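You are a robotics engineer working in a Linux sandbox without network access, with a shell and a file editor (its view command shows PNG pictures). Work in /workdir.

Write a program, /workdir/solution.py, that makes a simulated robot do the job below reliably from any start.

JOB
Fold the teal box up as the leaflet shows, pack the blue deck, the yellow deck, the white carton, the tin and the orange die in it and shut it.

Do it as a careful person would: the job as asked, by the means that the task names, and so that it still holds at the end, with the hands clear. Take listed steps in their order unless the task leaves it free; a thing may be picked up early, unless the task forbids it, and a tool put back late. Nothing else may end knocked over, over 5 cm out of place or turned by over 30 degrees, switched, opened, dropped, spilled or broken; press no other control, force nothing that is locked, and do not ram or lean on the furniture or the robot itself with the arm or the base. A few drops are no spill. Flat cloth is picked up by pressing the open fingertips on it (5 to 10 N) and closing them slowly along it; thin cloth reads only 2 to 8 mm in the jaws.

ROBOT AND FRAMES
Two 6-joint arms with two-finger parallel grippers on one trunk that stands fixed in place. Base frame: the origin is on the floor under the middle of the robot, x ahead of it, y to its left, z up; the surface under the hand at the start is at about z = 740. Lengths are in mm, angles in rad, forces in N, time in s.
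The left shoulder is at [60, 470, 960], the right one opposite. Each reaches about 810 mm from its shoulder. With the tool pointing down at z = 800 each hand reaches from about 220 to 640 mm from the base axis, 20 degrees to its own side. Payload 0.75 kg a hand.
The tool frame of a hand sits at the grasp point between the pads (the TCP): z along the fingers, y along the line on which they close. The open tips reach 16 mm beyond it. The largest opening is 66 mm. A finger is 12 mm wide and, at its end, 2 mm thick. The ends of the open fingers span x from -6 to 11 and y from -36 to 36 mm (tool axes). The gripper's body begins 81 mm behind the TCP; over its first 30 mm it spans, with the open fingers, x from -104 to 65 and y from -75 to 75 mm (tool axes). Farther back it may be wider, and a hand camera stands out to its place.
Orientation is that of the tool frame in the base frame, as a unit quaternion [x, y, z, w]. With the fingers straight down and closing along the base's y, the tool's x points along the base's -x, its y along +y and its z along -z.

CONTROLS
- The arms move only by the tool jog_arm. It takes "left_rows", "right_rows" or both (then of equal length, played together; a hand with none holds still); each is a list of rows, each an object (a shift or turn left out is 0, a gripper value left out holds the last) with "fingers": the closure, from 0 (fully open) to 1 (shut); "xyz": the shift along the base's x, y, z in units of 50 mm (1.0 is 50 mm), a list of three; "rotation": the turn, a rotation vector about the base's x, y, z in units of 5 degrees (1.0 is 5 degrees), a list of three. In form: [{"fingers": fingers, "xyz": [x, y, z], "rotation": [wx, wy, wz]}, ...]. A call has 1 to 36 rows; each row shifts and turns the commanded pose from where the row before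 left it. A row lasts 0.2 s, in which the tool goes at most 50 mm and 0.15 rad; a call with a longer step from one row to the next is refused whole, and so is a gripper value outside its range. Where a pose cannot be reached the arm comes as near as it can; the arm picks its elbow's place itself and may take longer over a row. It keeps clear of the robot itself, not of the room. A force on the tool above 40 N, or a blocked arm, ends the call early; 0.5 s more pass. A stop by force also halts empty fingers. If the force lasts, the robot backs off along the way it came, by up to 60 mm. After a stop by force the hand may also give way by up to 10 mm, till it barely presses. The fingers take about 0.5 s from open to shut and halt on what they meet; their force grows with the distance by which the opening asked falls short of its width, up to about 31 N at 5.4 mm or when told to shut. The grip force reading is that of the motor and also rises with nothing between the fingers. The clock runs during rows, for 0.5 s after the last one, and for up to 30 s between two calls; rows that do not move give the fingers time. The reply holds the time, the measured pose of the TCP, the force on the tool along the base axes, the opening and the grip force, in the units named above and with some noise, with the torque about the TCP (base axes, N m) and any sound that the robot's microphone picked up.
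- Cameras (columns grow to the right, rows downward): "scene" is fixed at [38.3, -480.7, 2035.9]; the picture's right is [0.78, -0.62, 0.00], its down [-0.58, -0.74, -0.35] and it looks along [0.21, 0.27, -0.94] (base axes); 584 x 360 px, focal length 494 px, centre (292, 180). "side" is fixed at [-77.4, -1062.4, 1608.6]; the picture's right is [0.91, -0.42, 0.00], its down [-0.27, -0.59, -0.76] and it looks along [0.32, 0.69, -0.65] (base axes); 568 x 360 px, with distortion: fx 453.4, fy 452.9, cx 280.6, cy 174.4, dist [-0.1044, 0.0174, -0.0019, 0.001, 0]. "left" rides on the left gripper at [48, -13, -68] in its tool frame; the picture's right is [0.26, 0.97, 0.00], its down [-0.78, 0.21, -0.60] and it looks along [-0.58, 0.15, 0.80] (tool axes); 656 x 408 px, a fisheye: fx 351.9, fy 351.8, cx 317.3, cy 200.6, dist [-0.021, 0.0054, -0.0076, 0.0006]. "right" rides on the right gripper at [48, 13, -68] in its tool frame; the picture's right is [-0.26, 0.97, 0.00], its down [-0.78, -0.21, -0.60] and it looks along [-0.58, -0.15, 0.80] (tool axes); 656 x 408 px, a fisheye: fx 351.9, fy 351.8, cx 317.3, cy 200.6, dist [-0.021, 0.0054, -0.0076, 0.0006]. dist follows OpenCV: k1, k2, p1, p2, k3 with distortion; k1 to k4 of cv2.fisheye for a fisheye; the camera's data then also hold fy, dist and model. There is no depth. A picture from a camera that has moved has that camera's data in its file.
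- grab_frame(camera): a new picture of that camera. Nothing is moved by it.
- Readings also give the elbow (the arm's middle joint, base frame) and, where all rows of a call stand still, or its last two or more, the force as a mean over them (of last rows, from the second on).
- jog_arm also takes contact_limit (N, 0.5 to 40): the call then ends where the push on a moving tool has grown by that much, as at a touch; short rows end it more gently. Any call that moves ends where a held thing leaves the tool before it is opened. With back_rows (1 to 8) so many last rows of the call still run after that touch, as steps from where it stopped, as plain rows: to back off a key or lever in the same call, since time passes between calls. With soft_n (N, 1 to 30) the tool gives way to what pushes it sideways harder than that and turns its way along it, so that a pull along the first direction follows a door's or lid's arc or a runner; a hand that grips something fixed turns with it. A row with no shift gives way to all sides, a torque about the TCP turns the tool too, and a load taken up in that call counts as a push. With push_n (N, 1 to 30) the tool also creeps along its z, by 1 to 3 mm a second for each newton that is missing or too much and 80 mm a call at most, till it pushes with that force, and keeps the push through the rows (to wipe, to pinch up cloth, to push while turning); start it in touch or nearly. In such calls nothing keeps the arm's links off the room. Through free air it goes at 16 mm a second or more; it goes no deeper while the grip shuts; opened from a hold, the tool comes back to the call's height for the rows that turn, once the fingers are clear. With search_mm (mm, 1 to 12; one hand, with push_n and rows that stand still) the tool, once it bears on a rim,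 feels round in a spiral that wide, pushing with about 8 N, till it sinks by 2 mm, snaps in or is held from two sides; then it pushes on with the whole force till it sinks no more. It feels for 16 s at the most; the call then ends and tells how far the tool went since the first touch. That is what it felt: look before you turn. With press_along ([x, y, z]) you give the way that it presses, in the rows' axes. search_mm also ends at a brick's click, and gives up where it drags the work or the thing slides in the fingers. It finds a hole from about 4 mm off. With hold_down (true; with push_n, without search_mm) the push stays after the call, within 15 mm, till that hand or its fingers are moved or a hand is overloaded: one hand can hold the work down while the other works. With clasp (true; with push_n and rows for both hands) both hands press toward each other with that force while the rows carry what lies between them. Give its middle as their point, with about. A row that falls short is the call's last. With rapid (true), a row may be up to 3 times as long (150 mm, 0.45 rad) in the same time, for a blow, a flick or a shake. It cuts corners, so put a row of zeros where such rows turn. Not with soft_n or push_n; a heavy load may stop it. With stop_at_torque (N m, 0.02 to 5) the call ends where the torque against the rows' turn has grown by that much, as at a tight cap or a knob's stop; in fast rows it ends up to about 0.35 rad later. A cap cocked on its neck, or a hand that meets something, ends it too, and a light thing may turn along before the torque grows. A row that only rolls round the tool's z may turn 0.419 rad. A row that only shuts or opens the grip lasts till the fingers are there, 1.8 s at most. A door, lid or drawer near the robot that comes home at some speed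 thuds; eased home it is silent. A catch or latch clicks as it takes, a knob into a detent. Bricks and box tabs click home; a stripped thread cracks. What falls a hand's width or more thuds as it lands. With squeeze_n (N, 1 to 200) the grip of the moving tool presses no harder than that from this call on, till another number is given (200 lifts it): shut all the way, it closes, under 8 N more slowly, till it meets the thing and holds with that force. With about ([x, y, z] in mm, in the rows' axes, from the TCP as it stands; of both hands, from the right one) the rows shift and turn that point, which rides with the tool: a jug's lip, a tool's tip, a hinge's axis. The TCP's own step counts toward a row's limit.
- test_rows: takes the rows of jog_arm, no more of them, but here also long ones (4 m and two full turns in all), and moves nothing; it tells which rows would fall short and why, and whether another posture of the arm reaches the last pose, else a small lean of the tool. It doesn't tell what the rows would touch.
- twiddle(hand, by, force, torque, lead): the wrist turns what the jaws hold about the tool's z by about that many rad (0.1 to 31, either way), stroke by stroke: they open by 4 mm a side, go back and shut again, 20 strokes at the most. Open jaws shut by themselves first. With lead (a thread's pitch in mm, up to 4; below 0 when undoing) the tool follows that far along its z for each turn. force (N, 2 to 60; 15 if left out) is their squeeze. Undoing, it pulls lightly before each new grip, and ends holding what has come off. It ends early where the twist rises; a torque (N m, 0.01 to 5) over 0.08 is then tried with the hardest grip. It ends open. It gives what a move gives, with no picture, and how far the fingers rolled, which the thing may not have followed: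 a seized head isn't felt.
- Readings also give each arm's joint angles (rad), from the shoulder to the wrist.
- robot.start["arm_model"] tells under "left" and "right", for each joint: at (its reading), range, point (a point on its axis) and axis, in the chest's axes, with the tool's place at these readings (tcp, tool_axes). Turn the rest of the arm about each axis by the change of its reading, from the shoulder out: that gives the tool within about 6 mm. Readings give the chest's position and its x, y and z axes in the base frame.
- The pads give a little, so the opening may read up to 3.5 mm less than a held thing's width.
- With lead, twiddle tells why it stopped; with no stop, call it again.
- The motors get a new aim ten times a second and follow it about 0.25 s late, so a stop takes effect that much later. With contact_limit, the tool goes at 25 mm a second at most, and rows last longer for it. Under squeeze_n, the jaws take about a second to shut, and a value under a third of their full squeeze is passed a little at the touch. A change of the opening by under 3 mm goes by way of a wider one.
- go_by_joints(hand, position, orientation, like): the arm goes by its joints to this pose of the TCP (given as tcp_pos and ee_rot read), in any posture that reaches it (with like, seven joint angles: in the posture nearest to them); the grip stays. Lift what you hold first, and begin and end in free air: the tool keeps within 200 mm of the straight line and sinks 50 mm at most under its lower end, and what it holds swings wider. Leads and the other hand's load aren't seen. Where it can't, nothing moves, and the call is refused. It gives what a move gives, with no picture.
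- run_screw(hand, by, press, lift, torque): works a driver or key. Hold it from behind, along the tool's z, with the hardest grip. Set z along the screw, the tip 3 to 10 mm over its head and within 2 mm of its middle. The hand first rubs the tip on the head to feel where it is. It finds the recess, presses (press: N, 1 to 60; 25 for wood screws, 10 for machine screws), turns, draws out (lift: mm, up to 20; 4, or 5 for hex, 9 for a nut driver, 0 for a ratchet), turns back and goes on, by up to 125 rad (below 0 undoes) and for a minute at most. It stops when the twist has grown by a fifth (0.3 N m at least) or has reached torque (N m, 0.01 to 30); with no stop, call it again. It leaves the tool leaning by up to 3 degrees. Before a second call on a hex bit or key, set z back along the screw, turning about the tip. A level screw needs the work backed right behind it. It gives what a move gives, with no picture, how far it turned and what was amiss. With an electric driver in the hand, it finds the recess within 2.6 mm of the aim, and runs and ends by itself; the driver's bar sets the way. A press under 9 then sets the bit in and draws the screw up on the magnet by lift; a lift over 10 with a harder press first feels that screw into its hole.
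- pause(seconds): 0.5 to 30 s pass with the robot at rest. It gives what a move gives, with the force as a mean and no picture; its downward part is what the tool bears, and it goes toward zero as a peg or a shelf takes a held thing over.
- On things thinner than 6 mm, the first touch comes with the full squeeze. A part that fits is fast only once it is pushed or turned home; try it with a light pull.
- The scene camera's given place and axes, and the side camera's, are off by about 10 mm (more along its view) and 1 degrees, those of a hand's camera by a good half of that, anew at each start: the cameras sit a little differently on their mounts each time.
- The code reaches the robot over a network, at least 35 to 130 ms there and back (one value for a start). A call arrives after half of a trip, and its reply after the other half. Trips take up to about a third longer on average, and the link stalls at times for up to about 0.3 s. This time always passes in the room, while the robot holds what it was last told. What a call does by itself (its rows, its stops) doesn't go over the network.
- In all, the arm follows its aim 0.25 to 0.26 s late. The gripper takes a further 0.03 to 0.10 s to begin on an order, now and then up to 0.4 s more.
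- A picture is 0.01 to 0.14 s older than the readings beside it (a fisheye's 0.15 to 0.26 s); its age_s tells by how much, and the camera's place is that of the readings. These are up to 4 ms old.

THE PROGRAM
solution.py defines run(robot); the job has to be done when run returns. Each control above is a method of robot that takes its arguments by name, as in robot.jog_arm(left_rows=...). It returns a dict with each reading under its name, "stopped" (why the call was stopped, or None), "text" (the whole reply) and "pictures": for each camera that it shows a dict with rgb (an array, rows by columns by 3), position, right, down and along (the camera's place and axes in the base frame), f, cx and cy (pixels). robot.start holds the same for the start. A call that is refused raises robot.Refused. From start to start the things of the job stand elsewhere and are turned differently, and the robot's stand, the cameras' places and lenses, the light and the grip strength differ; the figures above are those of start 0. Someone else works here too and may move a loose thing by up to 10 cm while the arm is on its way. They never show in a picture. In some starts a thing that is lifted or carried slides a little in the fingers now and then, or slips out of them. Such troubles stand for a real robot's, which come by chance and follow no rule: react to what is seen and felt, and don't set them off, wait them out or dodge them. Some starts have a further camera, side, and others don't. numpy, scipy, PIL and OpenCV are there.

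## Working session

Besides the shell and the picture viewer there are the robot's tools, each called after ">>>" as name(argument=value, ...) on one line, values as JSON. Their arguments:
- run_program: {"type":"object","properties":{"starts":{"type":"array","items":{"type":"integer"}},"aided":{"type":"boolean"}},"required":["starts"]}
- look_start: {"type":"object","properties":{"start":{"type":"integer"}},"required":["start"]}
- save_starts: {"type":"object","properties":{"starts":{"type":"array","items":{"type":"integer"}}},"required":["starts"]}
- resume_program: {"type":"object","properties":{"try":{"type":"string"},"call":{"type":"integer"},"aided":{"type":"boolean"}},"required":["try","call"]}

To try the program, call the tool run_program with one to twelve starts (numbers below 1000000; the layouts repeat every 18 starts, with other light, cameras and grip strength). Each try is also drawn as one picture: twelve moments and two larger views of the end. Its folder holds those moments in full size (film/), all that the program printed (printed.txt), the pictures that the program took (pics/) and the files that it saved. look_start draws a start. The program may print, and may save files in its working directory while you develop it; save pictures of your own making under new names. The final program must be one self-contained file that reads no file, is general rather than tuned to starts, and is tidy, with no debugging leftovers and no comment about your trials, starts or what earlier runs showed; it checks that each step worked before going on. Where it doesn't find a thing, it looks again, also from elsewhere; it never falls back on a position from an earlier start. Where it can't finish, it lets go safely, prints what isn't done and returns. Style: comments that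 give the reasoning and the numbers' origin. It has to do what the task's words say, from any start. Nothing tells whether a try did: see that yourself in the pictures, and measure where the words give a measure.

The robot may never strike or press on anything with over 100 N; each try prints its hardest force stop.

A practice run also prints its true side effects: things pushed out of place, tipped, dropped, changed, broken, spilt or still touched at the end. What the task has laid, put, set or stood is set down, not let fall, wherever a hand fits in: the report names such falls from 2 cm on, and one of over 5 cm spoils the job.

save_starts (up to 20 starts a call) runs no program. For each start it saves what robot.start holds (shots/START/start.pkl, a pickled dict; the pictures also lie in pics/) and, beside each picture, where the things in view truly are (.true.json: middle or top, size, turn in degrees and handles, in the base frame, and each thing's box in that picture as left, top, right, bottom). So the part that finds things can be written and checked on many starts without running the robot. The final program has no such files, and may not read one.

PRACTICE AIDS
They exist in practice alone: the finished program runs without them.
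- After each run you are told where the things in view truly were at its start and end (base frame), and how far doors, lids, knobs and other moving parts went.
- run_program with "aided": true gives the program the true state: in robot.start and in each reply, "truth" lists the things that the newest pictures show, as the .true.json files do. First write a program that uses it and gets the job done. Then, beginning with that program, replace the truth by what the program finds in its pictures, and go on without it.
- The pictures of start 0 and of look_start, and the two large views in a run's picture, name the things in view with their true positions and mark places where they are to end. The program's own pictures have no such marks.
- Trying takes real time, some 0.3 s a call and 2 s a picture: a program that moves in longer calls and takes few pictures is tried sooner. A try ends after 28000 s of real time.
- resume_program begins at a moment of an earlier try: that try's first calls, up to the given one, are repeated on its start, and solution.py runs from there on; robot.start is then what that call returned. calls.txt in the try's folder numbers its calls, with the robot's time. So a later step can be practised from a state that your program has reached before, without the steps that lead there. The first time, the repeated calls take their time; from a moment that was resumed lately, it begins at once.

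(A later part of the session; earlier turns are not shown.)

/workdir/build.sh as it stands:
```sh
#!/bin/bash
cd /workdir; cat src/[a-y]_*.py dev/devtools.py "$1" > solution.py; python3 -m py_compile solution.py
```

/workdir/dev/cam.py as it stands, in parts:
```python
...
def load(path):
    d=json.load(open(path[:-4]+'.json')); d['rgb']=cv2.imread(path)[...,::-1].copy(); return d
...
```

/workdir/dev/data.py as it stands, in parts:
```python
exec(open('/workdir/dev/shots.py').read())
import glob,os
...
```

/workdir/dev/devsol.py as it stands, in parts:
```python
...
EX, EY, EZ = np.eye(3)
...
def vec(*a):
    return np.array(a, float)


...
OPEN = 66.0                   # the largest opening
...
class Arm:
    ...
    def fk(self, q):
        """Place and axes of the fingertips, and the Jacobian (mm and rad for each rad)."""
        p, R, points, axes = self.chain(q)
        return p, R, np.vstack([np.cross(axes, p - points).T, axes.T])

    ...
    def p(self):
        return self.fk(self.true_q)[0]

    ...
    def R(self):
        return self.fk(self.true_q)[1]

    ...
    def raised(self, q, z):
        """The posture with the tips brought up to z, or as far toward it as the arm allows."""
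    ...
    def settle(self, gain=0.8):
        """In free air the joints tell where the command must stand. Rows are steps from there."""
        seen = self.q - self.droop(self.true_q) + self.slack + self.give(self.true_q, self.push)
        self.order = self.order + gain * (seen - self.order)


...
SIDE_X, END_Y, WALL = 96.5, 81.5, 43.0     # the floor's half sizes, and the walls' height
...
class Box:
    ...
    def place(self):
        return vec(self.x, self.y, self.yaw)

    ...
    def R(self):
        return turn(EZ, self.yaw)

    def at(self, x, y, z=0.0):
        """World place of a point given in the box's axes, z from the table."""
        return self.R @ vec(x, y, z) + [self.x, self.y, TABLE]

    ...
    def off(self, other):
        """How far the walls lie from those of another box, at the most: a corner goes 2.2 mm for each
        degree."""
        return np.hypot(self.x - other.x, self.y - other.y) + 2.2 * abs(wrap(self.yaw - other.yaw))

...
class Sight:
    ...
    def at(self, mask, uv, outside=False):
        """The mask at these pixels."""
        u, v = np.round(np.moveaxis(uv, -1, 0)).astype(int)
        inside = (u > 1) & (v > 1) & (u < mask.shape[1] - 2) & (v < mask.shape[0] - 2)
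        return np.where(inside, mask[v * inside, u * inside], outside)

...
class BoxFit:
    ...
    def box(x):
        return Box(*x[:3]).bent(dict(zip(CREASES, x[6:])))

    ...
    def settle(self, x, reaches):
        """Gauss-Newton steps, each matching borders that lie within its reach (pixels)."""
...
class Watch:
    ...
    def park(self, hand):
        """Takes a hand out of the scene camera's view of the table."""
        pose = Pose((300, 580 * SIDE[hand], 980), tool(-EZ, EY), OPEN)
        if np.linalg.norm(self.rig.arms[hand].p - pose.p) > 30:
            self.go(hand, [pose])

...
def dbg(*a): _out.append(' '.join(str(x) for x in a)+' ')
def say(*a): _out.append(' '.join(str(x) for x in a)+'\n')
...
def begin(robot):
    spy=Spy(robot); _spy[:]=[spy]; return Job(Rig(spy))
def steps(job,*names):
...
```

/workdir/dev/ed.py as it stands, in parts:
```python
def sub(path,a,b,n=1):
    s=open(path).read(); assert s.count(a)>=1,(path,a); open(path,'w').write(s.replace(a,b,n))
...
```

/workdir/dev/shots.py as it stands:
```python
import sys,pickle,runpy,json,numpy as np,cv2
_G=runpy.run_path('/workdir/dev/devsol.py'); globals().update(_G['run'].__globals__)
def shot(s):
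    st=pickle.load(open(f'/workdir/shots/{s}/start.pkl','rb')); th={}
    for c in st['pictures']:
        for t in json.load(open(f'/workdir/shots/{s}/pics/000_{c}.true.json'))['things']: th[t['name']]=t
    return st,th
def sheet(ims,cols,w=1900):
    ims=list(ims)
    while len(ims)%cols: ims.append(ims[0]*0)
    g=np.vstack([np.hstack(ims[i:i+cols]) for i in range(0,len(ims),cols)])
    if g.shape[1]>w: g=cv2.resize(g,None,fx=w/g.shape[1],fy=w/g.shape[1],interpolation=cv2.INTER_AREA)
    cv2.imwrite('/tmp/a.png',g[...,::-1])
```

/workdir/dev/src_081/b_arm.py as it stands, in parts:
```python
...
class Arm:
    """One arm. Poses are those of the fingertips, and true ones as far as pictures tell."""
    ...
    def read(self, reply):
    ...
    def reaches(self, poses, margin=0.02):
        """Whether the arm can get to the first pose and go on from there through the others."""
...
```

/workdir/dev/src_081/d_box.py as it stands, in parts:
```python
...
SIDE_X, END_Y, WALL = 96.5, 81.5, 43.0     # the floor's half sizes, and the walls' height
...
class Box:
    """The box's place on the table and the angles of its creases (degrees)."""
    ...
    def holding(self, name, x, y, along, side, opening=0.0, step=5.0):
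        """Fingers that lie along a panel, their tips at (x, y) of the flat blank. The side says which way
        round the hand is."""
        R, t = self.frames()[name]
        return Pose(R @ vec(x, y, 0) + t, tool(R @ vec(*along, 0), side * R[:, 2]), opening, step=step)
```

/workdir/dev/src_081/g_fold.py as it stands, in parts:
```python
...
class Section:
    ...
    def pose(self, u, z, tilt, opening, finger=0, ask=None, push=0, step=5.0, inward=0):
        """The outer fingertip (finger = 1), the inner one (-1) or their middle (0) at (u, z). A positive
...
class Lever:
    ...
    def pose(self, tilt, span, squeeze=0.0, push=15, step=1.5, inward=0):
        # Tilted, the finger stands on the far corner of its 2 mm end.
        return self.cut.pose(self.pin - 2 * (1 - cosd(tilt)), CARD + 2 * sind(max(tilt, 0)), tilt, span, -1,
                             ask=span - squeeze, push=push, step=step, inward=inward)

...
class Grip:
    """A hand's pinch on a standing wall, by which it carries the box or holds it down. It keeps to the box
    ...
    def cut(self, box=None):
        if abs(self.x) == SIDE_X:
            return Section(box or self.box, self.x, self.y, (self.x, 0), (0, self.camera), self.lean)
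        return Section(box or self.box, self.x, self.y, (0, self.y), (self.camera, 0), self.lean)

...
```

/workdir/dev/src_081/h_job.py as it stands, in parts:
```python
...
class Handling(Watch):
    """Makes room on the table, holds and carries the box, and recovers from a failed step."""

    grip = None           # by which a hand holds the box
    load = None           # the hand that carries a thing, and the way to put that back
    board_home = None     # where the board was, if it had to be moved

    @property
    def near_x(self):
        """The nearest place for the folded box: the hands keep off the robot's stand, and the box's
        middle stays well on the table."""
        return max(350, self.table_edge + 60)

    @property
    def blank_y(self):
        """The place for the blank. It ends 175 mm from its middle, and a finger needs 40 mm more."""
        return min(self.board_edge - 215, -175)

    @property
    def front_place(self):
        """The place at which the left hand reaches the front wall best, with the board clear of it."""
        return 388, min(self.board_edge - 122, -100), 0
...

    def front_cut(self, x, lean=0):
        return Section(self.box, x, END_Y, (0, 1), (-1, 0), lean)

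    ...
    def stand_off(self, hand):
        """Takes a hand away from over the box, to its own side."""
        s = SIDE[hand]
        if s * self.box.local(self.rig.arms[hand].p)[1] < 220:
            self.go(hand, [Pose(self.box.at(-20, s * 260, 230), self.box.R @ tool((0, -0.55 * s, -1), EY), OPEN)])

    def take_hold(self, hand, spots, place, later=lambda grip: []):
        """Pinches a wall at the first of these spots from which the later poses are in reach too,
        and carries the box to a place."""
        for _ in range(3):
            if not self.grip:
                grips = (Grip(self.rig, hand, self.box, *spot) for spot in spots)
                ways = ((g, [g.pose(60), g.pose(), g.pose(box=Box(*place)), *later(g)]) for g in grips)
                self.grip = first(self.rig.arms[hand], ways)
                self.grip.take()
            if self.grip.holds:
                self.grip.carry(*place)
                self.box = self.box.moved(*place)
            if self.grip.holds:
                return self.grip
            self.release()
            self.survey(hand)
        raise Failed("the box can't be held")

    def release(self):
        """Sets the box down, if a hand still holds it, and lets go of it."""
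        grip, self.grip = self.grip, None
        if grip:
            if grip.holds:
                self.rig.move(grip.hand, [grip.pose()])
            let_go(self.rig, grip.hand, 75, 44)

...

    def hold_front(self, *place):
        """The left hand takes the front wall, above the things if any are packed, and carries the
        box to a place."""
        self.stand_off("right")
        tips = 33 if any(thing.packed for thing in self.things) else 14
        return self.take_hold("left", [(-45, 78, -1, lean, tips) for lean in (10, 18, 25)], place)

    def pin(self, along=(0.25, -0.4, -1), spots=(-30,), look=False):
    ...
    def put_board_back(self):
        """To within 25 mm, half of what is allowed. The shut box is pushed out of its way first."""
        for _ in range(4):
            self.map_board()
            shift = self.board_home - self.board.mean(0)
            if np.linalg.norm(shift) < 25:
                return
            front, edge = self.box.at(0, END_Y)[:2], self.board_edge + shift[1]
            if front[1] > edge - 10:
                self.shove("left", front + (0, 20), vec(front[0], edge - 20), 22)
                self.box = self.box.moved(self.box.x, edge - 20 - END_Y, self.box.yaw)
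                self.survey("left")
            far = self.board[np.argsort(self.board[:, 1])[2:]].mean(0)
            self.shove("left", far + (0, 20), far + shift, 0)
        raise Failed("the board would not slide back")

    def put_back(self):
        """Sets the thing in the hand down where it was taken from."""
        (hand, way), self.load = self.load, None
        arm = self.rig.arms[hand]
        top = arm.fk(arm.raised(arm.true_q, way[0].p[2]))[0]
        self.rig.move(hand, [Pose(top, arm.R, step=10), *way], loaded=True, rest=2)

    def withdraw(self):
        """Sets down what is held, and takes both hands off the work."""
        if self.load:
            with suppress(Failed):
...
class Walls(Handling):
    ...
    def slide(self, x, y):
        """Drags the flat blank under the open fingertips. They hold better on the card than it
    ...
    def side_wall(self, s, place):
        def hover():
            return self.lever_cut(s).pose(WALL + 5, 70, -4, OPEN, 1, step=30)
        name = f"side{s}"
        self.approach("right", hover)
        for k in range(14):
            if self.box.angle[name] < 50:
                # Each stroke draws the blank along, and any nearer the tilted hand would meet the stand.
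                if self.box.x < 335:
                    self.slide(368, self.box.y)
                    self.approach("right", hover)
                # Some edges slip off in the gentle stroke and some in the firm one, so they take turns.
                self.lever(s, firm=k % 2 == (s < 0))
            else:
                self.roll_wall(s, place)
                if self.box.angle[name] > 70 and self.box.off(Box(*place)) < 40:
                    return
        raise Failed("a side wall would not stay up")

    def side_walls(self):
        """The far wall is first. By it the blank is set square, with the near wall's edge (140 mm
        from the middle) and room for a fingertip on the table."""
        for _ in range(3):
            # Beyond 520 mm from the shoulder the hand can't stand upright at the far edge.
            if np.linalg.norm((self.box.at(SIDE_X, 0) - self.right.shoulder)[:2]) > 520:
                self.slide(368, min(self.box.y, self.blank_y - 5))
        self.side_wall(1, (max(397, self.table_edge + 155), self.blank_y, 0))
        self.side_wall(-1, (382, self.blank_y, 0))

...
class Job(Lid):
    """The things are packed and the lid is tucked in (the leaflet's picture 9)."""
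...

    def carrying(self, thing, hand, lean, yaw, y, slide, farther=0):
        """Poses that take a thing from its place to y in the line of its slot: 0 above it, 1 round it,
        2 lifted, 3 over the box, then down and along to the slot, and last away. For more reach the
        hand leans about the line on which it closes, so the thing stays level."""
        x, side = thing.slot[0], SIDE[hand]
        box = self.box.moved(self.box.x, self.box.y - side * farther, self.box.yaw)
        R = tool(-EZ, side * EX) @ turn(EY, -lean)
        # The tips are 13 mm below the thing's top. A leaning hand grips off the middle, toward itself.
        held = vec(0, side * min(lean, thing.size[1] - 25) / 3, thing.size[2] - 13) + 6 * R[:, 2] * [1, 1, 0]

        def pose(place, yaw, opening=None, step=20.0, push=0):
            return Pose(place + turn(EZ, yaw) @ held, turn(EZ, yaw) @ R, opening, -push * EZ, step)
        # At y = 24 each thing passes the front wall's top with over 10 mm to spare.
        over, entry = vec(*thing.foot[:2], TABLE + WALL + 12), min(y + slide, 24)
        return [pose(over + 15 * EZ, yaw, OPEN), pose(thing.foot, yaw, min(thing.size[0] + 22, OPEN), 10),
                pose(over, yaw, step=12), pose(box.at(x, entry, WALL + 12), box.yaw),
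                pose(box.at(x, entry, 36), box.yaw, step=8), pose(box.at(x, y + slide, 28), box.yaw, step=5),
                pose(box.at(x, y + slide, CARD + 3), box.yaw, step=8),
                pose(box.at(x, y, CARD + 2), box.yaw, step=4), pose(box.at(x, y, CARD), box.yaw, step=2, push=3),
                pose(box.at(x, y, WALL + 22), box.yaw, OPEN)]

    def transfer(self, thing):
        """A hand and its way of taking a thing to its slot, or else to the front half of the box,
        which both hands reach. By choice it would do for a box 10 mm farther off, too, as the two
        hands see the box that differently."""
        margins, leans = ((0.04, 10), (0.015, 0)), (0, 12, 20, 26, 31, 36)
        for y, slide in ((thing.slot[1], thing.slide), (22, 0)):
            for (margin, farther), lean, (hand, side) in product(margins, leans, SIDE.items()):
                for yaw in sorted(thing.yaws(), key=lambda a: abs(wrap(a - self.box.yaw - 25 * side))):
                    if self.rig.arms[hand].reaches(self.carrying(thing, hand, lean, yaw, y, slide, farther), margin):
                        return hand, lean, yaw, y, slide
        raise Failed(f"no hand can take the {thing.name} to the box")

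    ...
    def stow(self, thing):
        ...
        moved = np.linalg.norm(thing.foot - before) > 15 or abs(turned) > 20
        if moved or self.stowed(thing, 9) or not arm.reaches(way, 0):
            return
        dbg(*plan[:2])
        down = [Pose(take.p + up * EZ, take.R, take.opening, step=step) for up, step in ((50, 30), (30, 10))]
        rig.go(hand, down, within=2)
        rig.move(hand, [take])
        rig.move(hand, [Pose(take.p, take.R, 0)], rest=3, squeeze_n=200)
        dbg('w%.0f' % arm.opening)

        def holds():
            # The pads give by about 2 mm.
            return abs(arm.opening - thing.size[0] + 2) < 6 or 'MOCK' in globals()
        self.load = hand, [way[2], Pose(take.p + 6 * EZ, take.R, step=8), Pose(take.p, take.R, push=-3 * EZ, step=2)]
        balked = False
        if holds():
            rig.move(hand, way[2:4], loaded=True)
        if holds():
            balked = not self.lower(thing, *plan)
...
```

View /tmp/a.png

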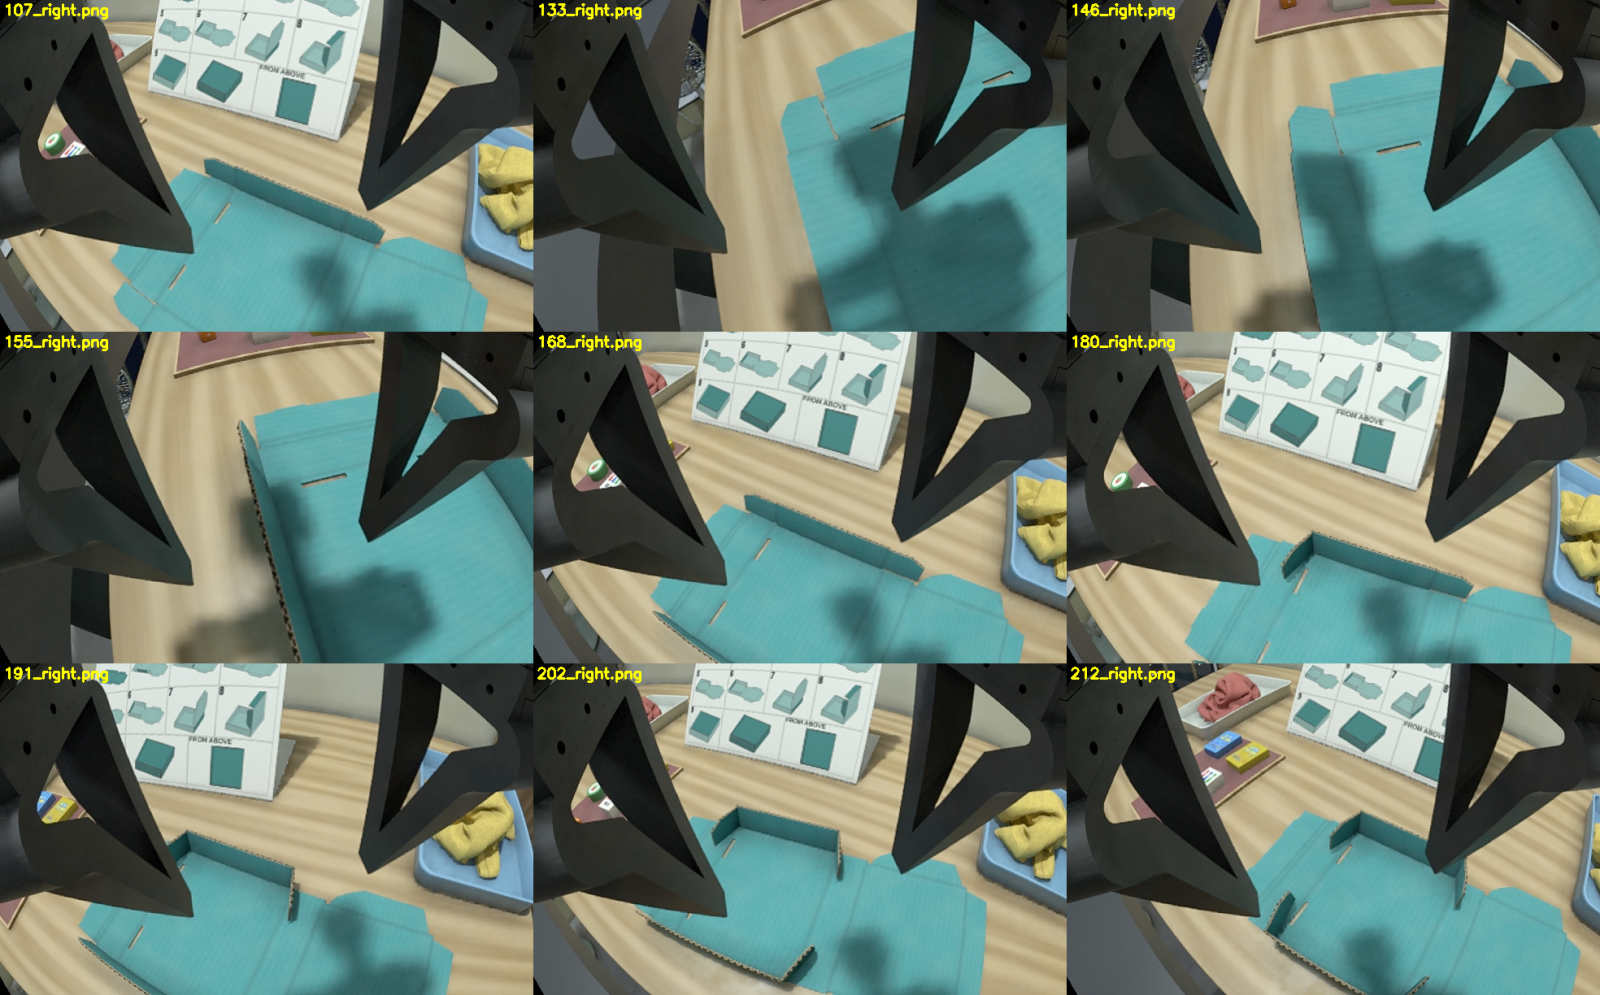

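```bash
cd /workdir; cat dev/mockall.sh; cat > /tmp/r.py <<'E'
exec(open('/workdir/dev/shots.py').read())
st,th=shot(16); L,Rr=Arm('left',st),Arm('right',st)
for y in (-175,-207):
  for x in (440,450,460,470,480,490):
    o=[]
    for lean,yy,camera in product((0,15,25),(-10,-35),(-1,1)):
        g=Grip(None,'right',Box(380,y,0),SIDE_X,yy,camera,-camera*lean)
        arc=lambda an,box=None:[g.cut(box).holding(a,17,0,1) for a in an]
        w=[g.cut().holding(75,75),*arc((75,90)),*arc((90,143),Box(x,y,0))]
        o.append(int(Rr.reaches(w,.08))+int(Rr.reaches(w,.02)))
    print(x,y,o)
print('hold_front')
for pl in ((294,-122,20),(300,-140,0),(300,-140,-20),(350,-170,0),(350,-190,10),(430,-150,0),(430,-150,-20),(290,-60,0),(290,-60,20),(290,-60,-20),(400,-200,0)):
    o=[]
    for cam in(-1,1):
      for x in (-45,0,45):
        s=''
        for lean in (0,10,18,25,-10,-20):
            g=Grip(None,'left',Box(*pl),x,78,cam,-cam*lean,33)
            w=[g.pose(60),g.pose(),g.pose(box=Box(350,-90,0))]
            s+=str(int(L.reaches(w,.08))+int(L.reaches(w,.02)))
        o.append(s)
    s=''
    for sd in (1,-1):
      for cam in (-1,1):
        for lean in (0,15,25,35):
            g=Grip(None,'right',Box(*pl),sd*SIDE_X,30,cam,-cam*lean,33)
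            w=[g.pose(60),g.pose(),g.pose(box=Box(350,-110,0))]
            s+=str(int(Rr.reaches(w,.08))+int(Rr.reaches(w,.02)))
        s+=' '
    t=''
    for sd in (1,-1):
      for cam in (-1,1):
        for lean in (15,25,35,45):
            g=Grip(None,'left',Box(*pl),sd*SIDE_X,45,cam,cam*lean,28)
            w=[g.pose(60),g.pose(),g.pose(box=Box(350,-90,0))]
            t+=str(int(L.reaches(w,.08))+int(L.reaches(w,.02)))
        t+=' '
    print(pl,o,'R',s,'Lside',t)
E
python3 /tmp/r.py
```

```text
#!/bin/bash
for s in ${@:-$(seq 0 17)}; do echo $s; done | xargs -P2 -I{} sh -c 'echo {} $(OMP_NUM_THREADS=1 python3 /workdir/dev/mock.py {} 2>&1 | grep -E "mock ok|noview|Error|Failed|, in " | tail -4 | sed "s/.*line //; s/sol.//" | tr "\n" " " | cut -c1-220)' | sort -n
440 -175 [2, 0, 2, 0, 0, 0, 0, 0, 0, 0, 0, 0]
450 -175 [2, 0, 2, 0, 0, 0, 0, 0, 0, 0, 0, 0]
460 -175 [2, 0, 2, 0, 0, 0, 0, 0, 0, 0, 0, 0]
470 -175 [2, 0, 2, 0, 0, 0, 0, 0, 0, 0, 0, 0]
480 -175 [1, 0, 2, 0, 0, 0, 0, 0, 0, 0, 0, 0]
490 -175 [0, 0, 1, 0, 0, 0, 0, 0, 0, 0, 0, 1]
440 -207 [2, 0, 2, 0, 0, 0, 0, 0, 0, 0, 0, 1]
450 -207 [2, 0, 2, 0, 0, 0, 0, 0, 0, 0, 0, 1]
460 -207 [2, 0, 2, 0, 0, 0, 0, 0, 0, 0, 0, 1]
470 -207 [2, 0, 2, 0, 0, 0, 0, 0, 0, 0, 0, 1]
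480 -207 [2, 0, 2, 0, 0, 0, 0, 0, 0, 1, 0, 1]
490 -207 [2, 0, 2, 0, 0, 0, 0, 0, 0, 1, 0, 1]
hold_front
(294, -122, 20) ['000002', '200020', '222200', '000002', '000020', '220000'] R 2222 2222 0000 0000  Lside 0221 0221 0000 0000 
(300, -140, 0) ['200021', '222200', '022200', '000021', '200010', '022200'] R 2222 2222 0000 0000  Lside 0222 0122 0000 0000 
(300, -140, -20) ['222010', '022200', '002200', '000020', '122200', '002200'] R 2222 2222 0000 0000  Lside 0000 0000 0000 0000 
(350, -170, 0) ['002200', '000100', '000000', '000000', '000100', '000000'] R 2222 2222 0000 0000  Lside 0000 0000 0000 0000 
(350, -190, 10) ['000000', '000000', '000000', '000000', '000000', '000000'] R 2222 2222 0000 0000  Lside 0002 0001 0000 0000 
(430, -150, 0) ['000100', '000000', '000000', '000000', '000000', '000000'] R 2222 2222 0000 0000  Lside 0000 0000 0000 0000 
(430, -150, -20) ['002200', '000000', '000000', '000000', '000000', '000000'] R 2222 2222 0000 0000  Lside 0000 0000 0000 0000 
(290, -60, 0) ['000022', '222220', '222200', '000022', '000020', '222200'] R 2222 2222 0000 0000  Lside 0222 0222 0000 0000 
(290, -60, 20) ['000002', '200020', '222200', '000002', '000020', '220000'] R 2222 2222 0000 0000  Lside 0212 0222 0000 0000 
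(290, -60, -20) ['220022', '222220', '222200', '000022', '222020', '222200'] R 2222 2222 0000 0000  Lside 0222 0222 0000 0000 
(400, -200, 0) ['000000', '000000', '000000', '000000', '000000', '000000'] R 2222 2222 0000 0000  Lside 0000 0000 0000 0000 
```

```bash
cd /workdir; python3 - <<'E'
exec(open('/workdir/dev/ed.py').read())
sub(J,'''                # Each stroke draws the blank along, and any nearer the tilted hand would meet the stand.
                if self.box.x < 335:
                    self.slide(368, self.box.y)
''','''                # Each stroke draws the blank along. Nearer than 335 mm, the tilted hand would meet the stand.
                # Beside a flat near wall a fingertip needs 15 mm of table; it gets more after each failure.
                flat = s < 0 and self.box.angle[name] < 10
                least = max(335, self.table_edge + 155 + 2 * k) if flat else 335
                if self.box.x < least:
                    self.slide(least + 30, min(self.box.y, self.blank_y))
''')
sub(J,"(max(397, self.table_edge + 155), self.blank_y, 0)","(max(390, self.table_edge + 172), self.blank_y, 0)")
sub(J,"from the middle) and room for a fingertip on the table.","from the middle) well on the table.")
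sub(J,'''    def hold_front(self, *place):
        """The left hand takes the front wall, above the things if any are packed, and carries the
        box to a place."""
        self.stand_off("right")
        tips = 33 if any(thing.packed for thing in self.things) else 14
        return self.take_hold("left", [(-45, 78, -1, lean, tips) for lean in (10, 18, 25)], place)
''','''    def hold_front(self, *place, spots=(-45,)):
        """The left hand takes the front wall at one of these spots along it, and carries the box to a place."""
        self.stand_off("right")
        return self.take_hold("left", [(x, 78, -1, lean, self.grip_z) for x in spots for lean in (10, 18, 25)], place)
''')
sub(J,'''    def front_cut(self, x, lean=0):
''','''    @property
    def grip_z(self):
        """How high the fingertips hold a wall: above the things, once any may be in the box."""
        return 33 if any(thing.goes for thing in self.things) else 14

    def front_cut(self, x, lean=0):
''')
sub(J,'''        for _ in range(3):
            if not self.grip and (self.box.off(Box(*place)) < within or self.gape < 45):
                return
            self.hold_front(*place)
            self.release()
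''','''        for _ in range(4):
            if not self.grip and (self.box.off(Box(*place)) < within or self.gape < 45):
                return
            try:
                self.hold_front(*place, spots=(-45, 0, 45))
            except OutOfReach:
                # The right hand brings the box, by its far wall, to where the left one reaches it.
                self.park("left")
                self.take_hold("right", [(SIDE_X, 20, -1, lean, self.grip_z) for lean in (0, 15, 25)],
                               (place[0], min(place[1], -120), 0))
            self.release()
            self.stand_off("right")
''')
sub(J,"def carrying(self, thing, hand, lean, yaw, y, slide, farther=0):","def carrying(self, thing, hand, lean, yaw, y, slide, high=0, farther=0):")
sub(J,'''        # The tips are 13 mm below the thing's top. A leaning hand grips off the middle, toward itself.
        held = vec(0, side * min(lean, thing.size[1] - 25) / 3, thing.size[2] - 13) + 6 * R[:, 2] * [1, 1, 0]
''','''        # The tips are 13 mm below the thing's top, unless they have gripped it high. A leaning hand grips
        # off the middle, toward itself.
        held = vec(0, side * min(lean, thing.size[1] - 25) / 3, thing.size[2] - 13 + high) + 6 * R[:, 2] * [1, 1, 0]
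''')
sub(J,"TABLE + WALL + 12), min(y + slide, 24)","TABLE + WALL + 15), min(y + slide, 24)")
sub(J,"[pose(over + 15 * EZ, yaw, OPEN)","[pose(over + 12 * EZ, yaw, OPEN)")
sub(J,"pose(box.at(x, entry, WALL + 12), box.yaw)","pose(box.at(x, entry, WALL + 15), box.yaw)")
sub(J,'''                    if self.rig.arms[hand].reaches(self.carrying(thing, hand, lean, yaw, y, slide, farther), margin):
                        return hand, lean, yaw, y, slide
''','''                    plan = hand, lean, yaw, y, slide
                    if self.rig.arms[hand].reaches(self.carrying(thing, *plan, farther=farther), margin):
                        return plan
''')
sub(J,'''        arm = self.rig.arms[hand]
        arm.settle()
        sure =''','''        arm = self.rig.arms[hand]
        # In free air the hand ends within 15 mm of its aim. Well beyond that, it was stopped on its way.
        dbg('off%.0f' % np.linalg.norm(arm.p - self.carrying(thing, hand, *plan)[3].p))
        if np.linalg.norm(arm.p - self.carrying(thing, hand, *plan)[3].p) > 25:
            return False
        arm.settle()
        sure =''')
sub(J,'''        dbg('w%.0f' % arm.opening)

''','''        dbg('w%.0f hi%.0f' % (arm.opening, arm.p[2] - take.p[2]))
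        # Stretched out, the arm may stop some mm high. The thing then hangs that much lower in the fingers.
        plan += (np.clip(arm.p[2] - take.p[2], 0, 8),)
        way = self.carrying(thing, *plan)
        take = way[1]

''')
sub(J,"top = arm.fk(arm.raised(arm.true_q, way[0].p[2]))[0]","top = arm.fk(arm.raised(arm.true_q, way[0].p[2] + 10))[0]")
E
grep -n "hold_front\|set_down" src/h_job.py; sed -n 618,660p src/h_job.py; ./build.sh exp/all.py; cp solution.py dev/devsol.py; time dev/mockall.sh
```

```text
96:    def hold_front(self, *place, spots=(-45,)):
486:            self.hold_front(*self.front_place)
507:            self.hold_front(x, min(self.board_edge - 115, -100), 0)
669:    def set_down(self, within=35):
677:                self.hold_front(*place, spots=(-45, 0, 45))
829:            self.set_down()
944:                self.set_down(22)
979:         (Job.set_down, LID, "set the box beside the board"),
                        self.roll_wing(s)
                    else:
                        self.crease_wing(s, 8.5 + 1.7 * s + shift)
            if self.box.angle[f"wing{s}"] < 77:
                raise Failed("a wing of the lid would not stay folded")

    def roll_flap(self):
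        """Pinches the tuck flap and rolls it to 105 degrees, with the lid lowered to 30 for the wrist's sake.
        It stays at about 55: left so, it presses on the front wall from inside and keeps the lid shut."""
        rig, box = self.rig, self.box

        def pose(side, low, angle, back=0.0, opening=0.0):
            bent = box.bent({"back": box.angle["back"] - low, "flap": angle})
            return bent.holding("flap", 0, FLAP_Y - 12 - back, (0, 1), side, opening, 6)
        low, now = box.angle["back"] + box.angle["lid"] - 30, box.angle["flap"]
        way = [(0, now), (low / 2, max(now, 30)), (low, 70), (low, 105)]
        side = first(self.right, ((k, [pose(k, *w) for w in way]) for k in (1, -1)))
        self.go("right", [pose(side, 0, now, 60, 50), pose(side, 0, now, 0, 50)], within=2)
        rig.move("right", [pose(side, 0, now)], rest=3, squeeze_n=200)
        rig.move("right", [pose(side, *w) for w in way], rest=10)
        self.note("right")
        rig.move("right", [pose(side, low, 65), pose(side, 0, 58), *[pose(side, 0, 58, 0, 30)] * 2,
                           pose(side, 0, 58, 60, 30)])
        self.expect({"flap": (45, 20), "back": (32, 5), "lid": (13, 4)})
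        self.survey_lid()

    def flap(self):
        self.hold_for_lid()
        for _ in range(3):
            self.roll_flap()
            if self.box.angle["flap"] > 42:
                return
        raise Failed("the tuck flap would not stay folded")


# ---------------------------------------------------------------- packing and shutting

class Job(Lid):
    """The things are packed and the lid is tucked in (the leaflet's picture 9)."""

    @property
    def tucked(self):
        """Whether the flap is inside: one that stands on the front wall holds the lid 13 degrees open."""
0 mock ok 3937 4730.970
1 mock ok 3981 4782.207
2 mock ok 4010 4773.274
3 mock ok 3913 4652.036
4 mock ok 4083 4915.666
5 mock ok 4693 5751.032
6 mock ok 4029 4839.154
7 mock ok 4018 4811.956
8 mock ok 4019 4830.007
9 mock ok 4019 4828.847
10 mock ok 4051 4863.333
11 mock ok 3971 4822.011
12 mock ok 4026 4828.093
13 mock ok 3952 4794.657
14 mock ok 3965 4812.972
15 mock ok 3925 4667.911
16 mock ok 4067 4891.352
17 mock ok 4011 4811.342
real	1m7.988s
user	2m13.882s
sys	0m0.973s
```

```bash
cd /workdir; cat > exp/faults2.py <<'E'

def run(robot):
    job=begin(robot); pick=int(abs(robot.start['left_tcp_pos'][0])*10+abs(robot.start['right_tcp_pos'][1])*10)%2
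    wall=Job.side_wall
    def wall2(j,s,place):
        if s>0 and j.table_edge>260 and pick: place=(j.table_edge+143,*place[1:]); say('NEAR EDGE')
        return wall(j,s,place)
    Job.side_wall=wall2
    def bump(*place):
        old=job.box; say('BUMP',*place); job.park('left')
        job.take_hold("right", [(SIDE_X, 20, -1, lean, 33) for lean in (0, 15, 25, 35)], place); job.release(); job.stand_off('right'); job.box=old
    def faults(job):
        blue,yellow,carton,tin,die=job.things
        stow=Job.stow; done=[]
        def stow2(j,thing):
            if thing is carton and thing not in done: done.append(thing); bump(*[(325,-125,16),(390,-175,-5)][pick])
            return stow(j,thing)
        Job.stow=stow2
    steps(job,'calibrate','make_room','side_walls','ears','front_wall','back_ears','raise_lid','wings','flap','set_down',faults,'pack','shut','finish')
E
./build.sh exp/faults2.py; python3 - <<'E'
import glob,pickle
for r in ('079_start4138','080_start5014','078_start3010','078_start3004','076_start1162','076_start1174','076_start1150','079_start3007','076_start1103'):
    L=pickle.load(open('/workdir/runs/'+r+'/log.pkl','rb'))[0]
    print(r,L[0][:2],L[0][3]['left_tcp_pos'])
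E
grep -n "pick" runs/080*/trace.txt | cut -c1-80
```

```text
079_start4138 (1, 'jog_arm') [262.0, 123.1, 1067.5]
080_start5014 (1, 'jog_arm') [372.6, 188.5, 1005.5]
078_start3010 (1, 'jog_arm') [376.8, 276.5, 1003.6]
078_start3004 (1, 'jog_arm') [330.7, 124.9, 982.6]
076_start1162 (1, 'jog_arm') [406.0, 224.3, 983.0]
076_start1174 (1, 'jog_arm') [362.8, 252.8, 988.2]
076_start1150 (1, 'jog_arm') [341.8, 89.7, 1002.6]
079_start3007 (1, 'jog_arm') [371.8, 190.8, 969.8]
076_start1103 (1, 'jog_arm') [345.1, 75.9, 1007.9]
runs/080_start4138/trace.txt:64:pick 1
runs/080_start5004/trace.txt:67:pick 0
runs/080_start5005/trace.txt:63:pick 2
runs/080_start5007/trace.txt:66:pick 0
runs/080_start5009/trace.txt:73:pick 0
runs/080_start5012/trace.txt:66:pick 0
runs/080_start5014/trace.txt:71:pick 2
runs/080_start5019/trace.txt:65:pick 1
```

>>> save_starts(starts=[6130,6208,4138,3010,3007])

```text
shots/6130: start.pkl, pics/000_scene.true.json, pics/000_right.true.json, pics/000_left.true.json, pics/000_side.true.json
shots/6208: start.pkl, pics/000_scene.true.json, pics/000_right.true.json, pics/000_left.true.json, pics/000_side.true.json
shots/4138: start.pkl, pics/000_scene.true.json, pics/000_right.true.json, pics/000_left.true.json, pics/000_side.true.json
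shots/3010: start.pkl, pics/000_scene.true.json, pics/000_right.true.json, pics/000_left.true.json, pics/000_side.true.json
shots/3007: start.pkl, pics/000_scene.true.json, pics/000_right.true.json, pics/000_left.true.json, pics/000_side.true.json
```

```bash
cd /workdir; python3 - <<'E'
import pickle
for s in (6130,6208,4138,3010,3007):
    st=pickle.load(open(f'/workdir/shots/{s}/start.pkl','rb'))
    print(s,s%18,int(abs(st['left_tcp_pos'][0])*10+abs(st['right_tcp_pos'][1])*10)%2)
E
```

```text
6130 10 1
6208 16 1
4138 16 1
3010 4 1
3007 1 1
```

```bash
cd /workdir; python3 - <<'E'
import pickle,re
m={}
for s,p in ((6130,0),(6208,0),(4138,1),(3010,1),(3007,1)):
    st=pickle.load(open(f'/workdir/shots/{s}/start.pkl','rb')); m[tuple(st['left_tcp_pos'])]=p
t=open('exp/faults2.py').read()
t=re.sub(r"pick=int.*","M=%r; pick=M[min(M,key=lambda k:np.linalg.norm(np.array(k)-robot.start['left_tcp_pos']))]"%m,t,1)
open('exp/faults2.py','w').write(t)
E
./build.sh exp/faults2.py; tail -20 solution.py | cut -c1-200
```

```text
        _flush(); pickle.dump((r.log,r.views),open('log.pkl','wb'))

def run(robot):
    job=begin(robot); M={(353.8, 223.4, 1053.7): 0, (322.8, 144.8, 1059.3): 0, (262.4, 123.0, 1067.4): 1, (376.9, 276.8, 1003.4): 1, (371.3, 191.2, 970.1): 1}; pick=M[min(M,key=lambda k:np.linalg.norm
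    wall=Job.side_wall
    def wall2(j,s,place):
        if s>0 and j.table_edge>260 and pick: place=(j.table_edge+143,*place[1:]); say('NEAR EDGE')
        return wall(j,s,place)
    Job.side_wall=wall2
    def bump(*place):
        old=job.box; say('BUMP',*place); job.park('left')
        job.take_hold("right", [(SIDE_X, 20, -1, lean, 33) for lean in (0, 15, 25, 35)], place); job.release(); job.stand_off('right'); job.box=old
    def faults(job):
        blue,yellow,carton,tin,die=job.things
        stow=Job.stow; done=[]
        def stow2(j,thing):
            if thing is carton and thing not in done: done.append(thing); bump(*[(325,-125,16),(390,-175,-5)][pick])
            return stow(j,thing)
        Job.stow=stow2
    steps(job,'calibrate','make_room','side_walls','ears','front_wall','back_ears','raise_lid','wings','flap','set_down',faults,'pack','shut','finish')
<stdin>:6: DeprecationWarning: 'count' is passed as positional argument
```

>>> run_program(starts=[6130,6208,4138,3010], aided=true)

```text
start 6130: the program ran to its end; ended at 1315 s after 500 calls; force stops 3, the hardest at 45 N; side effects: none; picture: runs/083_start6130/film.png
truly, at the start (base frame, mm): teal box middle [450.0, -134.0, 741.0], turned -172.0 degrees; blue deck middle [593.0, 206.0, 758.0], turned -87.0 degrees; teal box inside top [451.0, -136.0, 743.0], turned -172.0 degrees; yellow deck middle [593.0, 110.0, 758.0], turned -94.0 degrees; white carton middle [493.0, 110.0, 762.0], turned -85.0 degrees; tin middle [493.0, 206.0, 761.0], turned -90.0 degrees; orange die middle [403.0, 158.0, 761.0], turned -76.0 degrees; teal box right side middle [333.0, -152.0, 741.0], turned to 0.0 degrees (shut 90.0, open 0.0); teal box right front ear middle [318.0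, -47.0, 741.0], turned to -0.0 degrees (shut 90.0, open 0.0); teal box front wall middle [435.0, -32.0, 741.0], turned to -0.0 degrees (shut 90.0, open 0.0); teal box wall top middle [432.0, -8.0, 741.0], turned to -0.0 degrees (shut 90.0, open 0.0); teal box inner wall middle [428.0, 17.0, 741.0], turned to 0.0 degrees (shut 90.0, open 0.0); teal box right back ear middle [348.0, -253.0, 741.0], turned to 0.0 degrees (shut 90.0, open 0.0); teal box back wall middle [465.0, -237.0, 741.0], turned to -0.0 degrees (shut 90.0, open 0.0); teal box left side middle [567.0, -117.0, 741.0], turned to 0.0 degrees (shut 90.0, open 0.0); teal box left front ear middle [552.0, -13.0, 741.0], turned to -0.0 degrees (shut 90.0, open 0.0)
truly, at the end (base frame, mm): teal box middle [344.0, -67.0, 741.0], turned 178.0 degrees; blue deck middle [383.0, -103.0, 752.0], turned 178.0 degrees; teal box inside top [343.0, -68.0, 743.0], turned 178.0 degrees; yellow deck middle [313.0, -99.0, 752.0], turned 178.0 degrees; white carton middle [397.0, -38.0, 756.0], turned 178.0 degrees; tin middle [299.0, -38.0, 755.0], turned -121.0 degrees; orange die middle [348.0, -45.0, 755.0], turned -92.0 degrees
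truly, parts that move: teal box right side turns from 90 (shut) to 0 (open) degrees: 0 at the start, 0 to 140.1 on the way, 88.9 at the end; teal box right front ear turns from 90 (shut) to 0 (open) degrees: -0 at the start, -8.3 to 137.3 on the way, 89.5 at the end; teal box front wall turns from 90 (shut) to 0 (open) degrees: -0 at the start, -0 to 91.4 on the way, 89.4 at the end; teal box wall top turns from 90 (shut) to 0 (open) degrees: -0 at the start, -0 to 97.1 on the way, 79.9 at the end; teal box inner wall turns from 90 (shut) to 0 (open) degrees: 0 at the start, 0 to 109.1 on the way, 99 at the end; teal box right back ear turns from 90 (shut) to 0 (open) degrees: 0 at the start, -8.6 to 154.4 on the way, 89.8 at the end; teal box back wall turns from 90 (shut) to 0 (open) degrees: -0 at the start, -1.2 to 90.9 on the way, 90.4 at the end; teal box left side turns from 90 (shut) to 0 (open) degrees: 0 at the start, 0 to 140.8 on the way, 88.9 at the end

start 6208: the program ran to its end; ended at 1408 s after 488 calls; force stops 1, the hardest at 40 N; side effects: none; picture: runs/083_start6208/film.png
truly, at the start (base frame, mm): teal box middle [492.0, -250.0, 741.0], turned -160.0 degrees; blue deck middle [593.0, 156.0, 758.0], turned -87.0 degrees; teal box inside top [493.0, -251.0, 743.0], turned -160.0 degrees; yellow deck middle [593.0, 60.0, 758.0], turned -94.0 degrees; white carton middle [493.0, 60.0, 762.0], turned -85.0 degrees; tin middle [493.0, 156.0, 761.0], turned -90.0 degrees; orange die middle [403.0, 108.0, 761.0], turned -76.0 degrees; teal box right front ear middle [345.0, -191.0, 741.0], turned to -0.0 degrees (shut 90.0, open 0.0); teal box right side middle [381.0, -290.0, 741.0], turned to 0.0 degrees (shut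 90.0, open 0.0); teal box front wall middle [457.0, -152.0, 741.0], turned to -0.0 degrees (shut 90.0, open 0.0); teal box wall top middle [449.0, -129.0, 741.0], turned to -0.0 degrees (shut 90.0, open 0.0); teal box inner wall middle [440.0, -106.0, 741.0], turned to 0.0 degrees (shut 90.0, open 0.0); teal box right back ear middle [416.0, -386.0, 741.0], turned to 0.0 degrees (shut 90.0, open 0.0); teal box back wall middle [527.0, -347.0, 741.0], turned to -0.0 degrees (shut 90.0, open 0.0); teal box left front ear middle [567.0, -110.0, 741.0], turned to -0.0 degrees (shut 90.0, open 0.0); red parts board middle [498.0, 108.0, 744.0], turned -90.0 degrees
truly, at the end (base frame, mm): teal box middle [345.0, -87.0, 741.0], turned 178.0 degrees; blue deck middle [383.0, -128.0, 752.0], turned 178.0 degrees; teal box inside top [345.0, -88.0, 743.0], turned 178.0 degrees; yellow deck middle [313.0, -126.0, 752.0], turned 178.0 degrees; white carton middle [399.0, -62.0, 756.0], turned 177.0 degrees; tin middle [302.0, -57.0, 755.0], turned -120.0 degrees; orange die middle [351.0, -61.0, 755.0], turned -91.0 degrees
truly, parts that move: teal box right front ear turns from 90 (shut) to 0 (open) degrees: -0 at the start, -7.4 to 128.8 on the way, 89.5 at the end; teal box right side turns from 90 (shut) to 0 (open) degrees: 0 at the start, 0 to 139.6 on the way, 88.9 at the end; teal box front wall turns from 90 (shut) to 0 (open) degrees: -0 at the start, -0 to 91.4 on the way, 89.4 at the end; teal box wall top turns from 90 (shut) to 0 (open) degrees: -0 at the start, -0.1 to 96.5 on the way, 81 at the end; teal box inner wall turns from 90 (shut) to 0 (open) degrees: 0 at the start, 0 to 108.2 on the way, 97.9 at the end; teal box right back ear turns from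 90 (shut) to 0 (open) degrees: 0 at the start, -7.7 to 155.8 on the way, 89.5 at the end; teal box back wall turns from 90 (shut) to 0 (open) degrees: -0 at the start, -1.6 to 90.6 on the way, 89.7 at the end; teal box left front ear turns from 90 (shut) to 0 (open) degrees: -0 at the start, -9.2 to 137.3 on the way, 90.9 at the end

start 4138: the program ran to its end; ended at 1423 s after 521 calls; force stops 1, the hardest at 40 N; side effects: none; picture: runs/083_start4138/film.png
truly, at the start (base frame, mm): teal box middle [492.0, -250.0, 741.0], turned -160.0 degrees; blue deck middle [593.0, 156.0, 758.0], turned -87.0 degrees; teal box inside top [493.0, -251.0, 743.0], turned -160.0 degrees; yellow deck middle [593.0, 60.0, 758.0], turned -94.0 degrees; white carton middle [493.0, 60.0, 762.0], turned -85.0 degrees; tin middle [493.0, 156.0, 761.0], turned -90.0 degrees; orange die middle [403.0, 108.0, 761.0], turned -76.0 degrees; teal box right front ear middle [345.0, -191.0, 741.0], turned to -0.0 degrees (shut 90.0, open 0.0); teal box inner wall middle [440.0, -106.0, 741.0], turned to 0.0 degrees (shut 90.0, open 0.0); teal box wall top middle [449.0, -129.0, 741.0], turned to -0.0 degrees (shut 90.0, open 0.0); teal box front wall middle [457.0, -152.0, 741.0], turned to -0.0 degrees (shut 90.0, open 0.0); teal box right side middle [381.0, -290.0, 741.0], turned to 0.0 degrees (shut 90.0, open 0.0); teal box left front ear middle [567.0, -110.0, 741.0], turned to -0.0 degrees (shut 90.0, open 0.0); teal box right back ear middle [416.0, -386.0, 741.0], turned to 0.0 degrees (shut 90.0, open 0.0); teal box left side middle [603.0, -209.0, 741.0], turned to 0.0 degrees (shut 90.0, open 0.0); teal box back wall middle [527.0, -347.0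, 741.0], turned to -0.0 degrees (shut 90.0, open 0.0)
truly, at the end (base frame, mm): teal box middle [342.0, -83.0, 741.0], turned 179.0 degrees; blue deck middle [382.0, -124.0, 752.0], turned -179.0 degrees; teal box inside top [342.0, -85.0, 743.0], turned 179.0 degrees; yellow deck middle [307.0, -123.0, 752.0], turned 176.0 degrees; white carton middle [393.0, -59.0, 756.0], turned -179.0 degrees; tin middle [298.0, -54.0, 755.0], turned -120.0 degrees; orange die middle [345.0, -59.0, 755.0], turned -91.0 degrees
truly, parts that move: teal box right front ear turns from 90 (shut) to 0 (open) degrees: -0 at the start, -7.5 to 128.5 on the way, 89.5 at the end; teal box inner wall turns from 90 (shut) to 0 (open) degrees: 0 at the start, 0 to 109.1 on the way, 99.1 at the end; teal box wall top turns from 90 (shut) to 0 (open) degrees: -0 at the start, -0.1 to 97 on the way, 79.8 at the end; teal box front wall turns from 90 (shut) to 0 (open) degrees: -0 at the start, -0 to 90.8 on the way, 89.4 at the end; teal box right side turns from 90 (shut) to 0 (open) degrees: 0 at the start, 0 to 139.7 on the way, 89.4 at the end; teal box left front ear turns from 90 (shut) to 0 (open) degrees: -0 at the start, -9 to 123.8 on the way, 90.8 at the end; teal box right back ear turns from 90 (shut) to 0 (open) degrees: 0 at the start, -7.8 to 153.9 on the way, 89.6 at the end; teal box left side turns from 90 (shut) to 0 (open) degrees: 0 at the start, 0 to 140.4 on the way, 89 at the end

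start 3010: the program ran to its end; ended at 1331 s after 465 calls; force stops 0; side effects: none; picture: runs/083_start3010/film.png
truly, at the start (base frame, mm): teal box middle [440.0, -49.0, 741.0], turned -162.0 degrees; blue deck middle [593.0, 306.0, 758.0], turned -87.0 degrees; teal box inside top [441.0, -50.0, 743.0], turned -162.0 degrees; yellow deck middle [593.0, 210.0, 758.0], turned -94.0 degrees; white carton middle [493.0, 210.0, 762.0], turned -85.0 degrees; tin middle [493.0, 306.0, 761.0], turned -90.0 degrees; orange die middle [403.0, 258.0, 761.0], turned -76.0 degrees; teal box right front ear middle [296.0, 16.0, 741.0], turned to -0.0 degrees (shut 90.0, open 0.0); teal box right side middle [328.0, -84.0, 741.0], turned to 0.0 degrees (shut 90.0, open 0.0); teal box front wall middle [409.0, 50.0, 741.0], turned to -0.0 degrees (shut 90.0, open 0.0); teal box wall top middle [402.0, 74.0, 741.0], turned to -0.0 degrees (shut 90.0, open 0.0); teal box inner wall middle [394.0, 97.0, 741.0], turned to 0.0 degrees (shut 90.0, open 0.0); red parts board middle [498.0, 258.0, 744.0], turned -90.0 degrees; teal box right back ear middle [359.0, -182.0, 741.0], turned to 0.0 degrees (shut 90.0, open 0.0); teal box back wall middle [472.0, -147.0, 741.0], turned to -0.0 degrees (shut 90.0, open 0.0); teal box left front ear middle [521.0, 88.0, 741.0], turned to -0.0 degrees (shut 90.0, open 0.0)
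truly, at the end (base frame, mm): teal box middle [348.0, -61.0, 741.0], turned -179.0 degrees; blue deck middle [387.0, -101.0, 752.0], turned -179.0 degrees; teal box inside top [348.0, -62.0, 743.0], turned -179.0 degrees; yellow deck middle [317.0, -99.0, 752.0], turned -178.0 degrees; white carton middle [396.0, -31.0, 756.0], turned -179.0 degrees; tin middle [301.0, -34.0, 755.0], turned -119.0 degrees; orange die middle [349.0, -37.0, 755.0], turned -89.0 degrees
truly, parts that move: teal box right front ear turns from 90 (shut) to 0 (open) degrees: -0 at the start, -5.8 to 137.3 on the way, 89.5 at the end; teal box right side turns from 90 (shut) to 0 (open) degrees: 0 at the start, 0 to 138.5 on the way, 89.3 at the end; teal box front wall turns from 90 (shut) to 0 (open) degrees: -0 at the start, -0 to 91.3 on the way, 89.4 at the end; teal box wall top turns from 90 (shut) to 0 (open) degrees: -0 at the start, -0.1 to 97.7 on the way, 80.7 at the end; teal box inner wall turns from 90 (shut) to 0 (open) degrees: 0 at the start, 0 to 108.6 on the way, 98.2 at the end; teal box right back ear turns from 90 (shut) to 0 (open) degrees: 0 at the start, -6 to 154.5 on the way, 89.3 at the end; teal box back wall turns from 90 (shut) to 0 (open) degrees: -0 at the start, -1.5 to 90.7 on the way, 87.2 at the end; teal box left front ear turns from 90 (shut) to 0 (open) degrees: -0 at the start, -8.2 to 128.7 on the way, 89.6 at the end
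```

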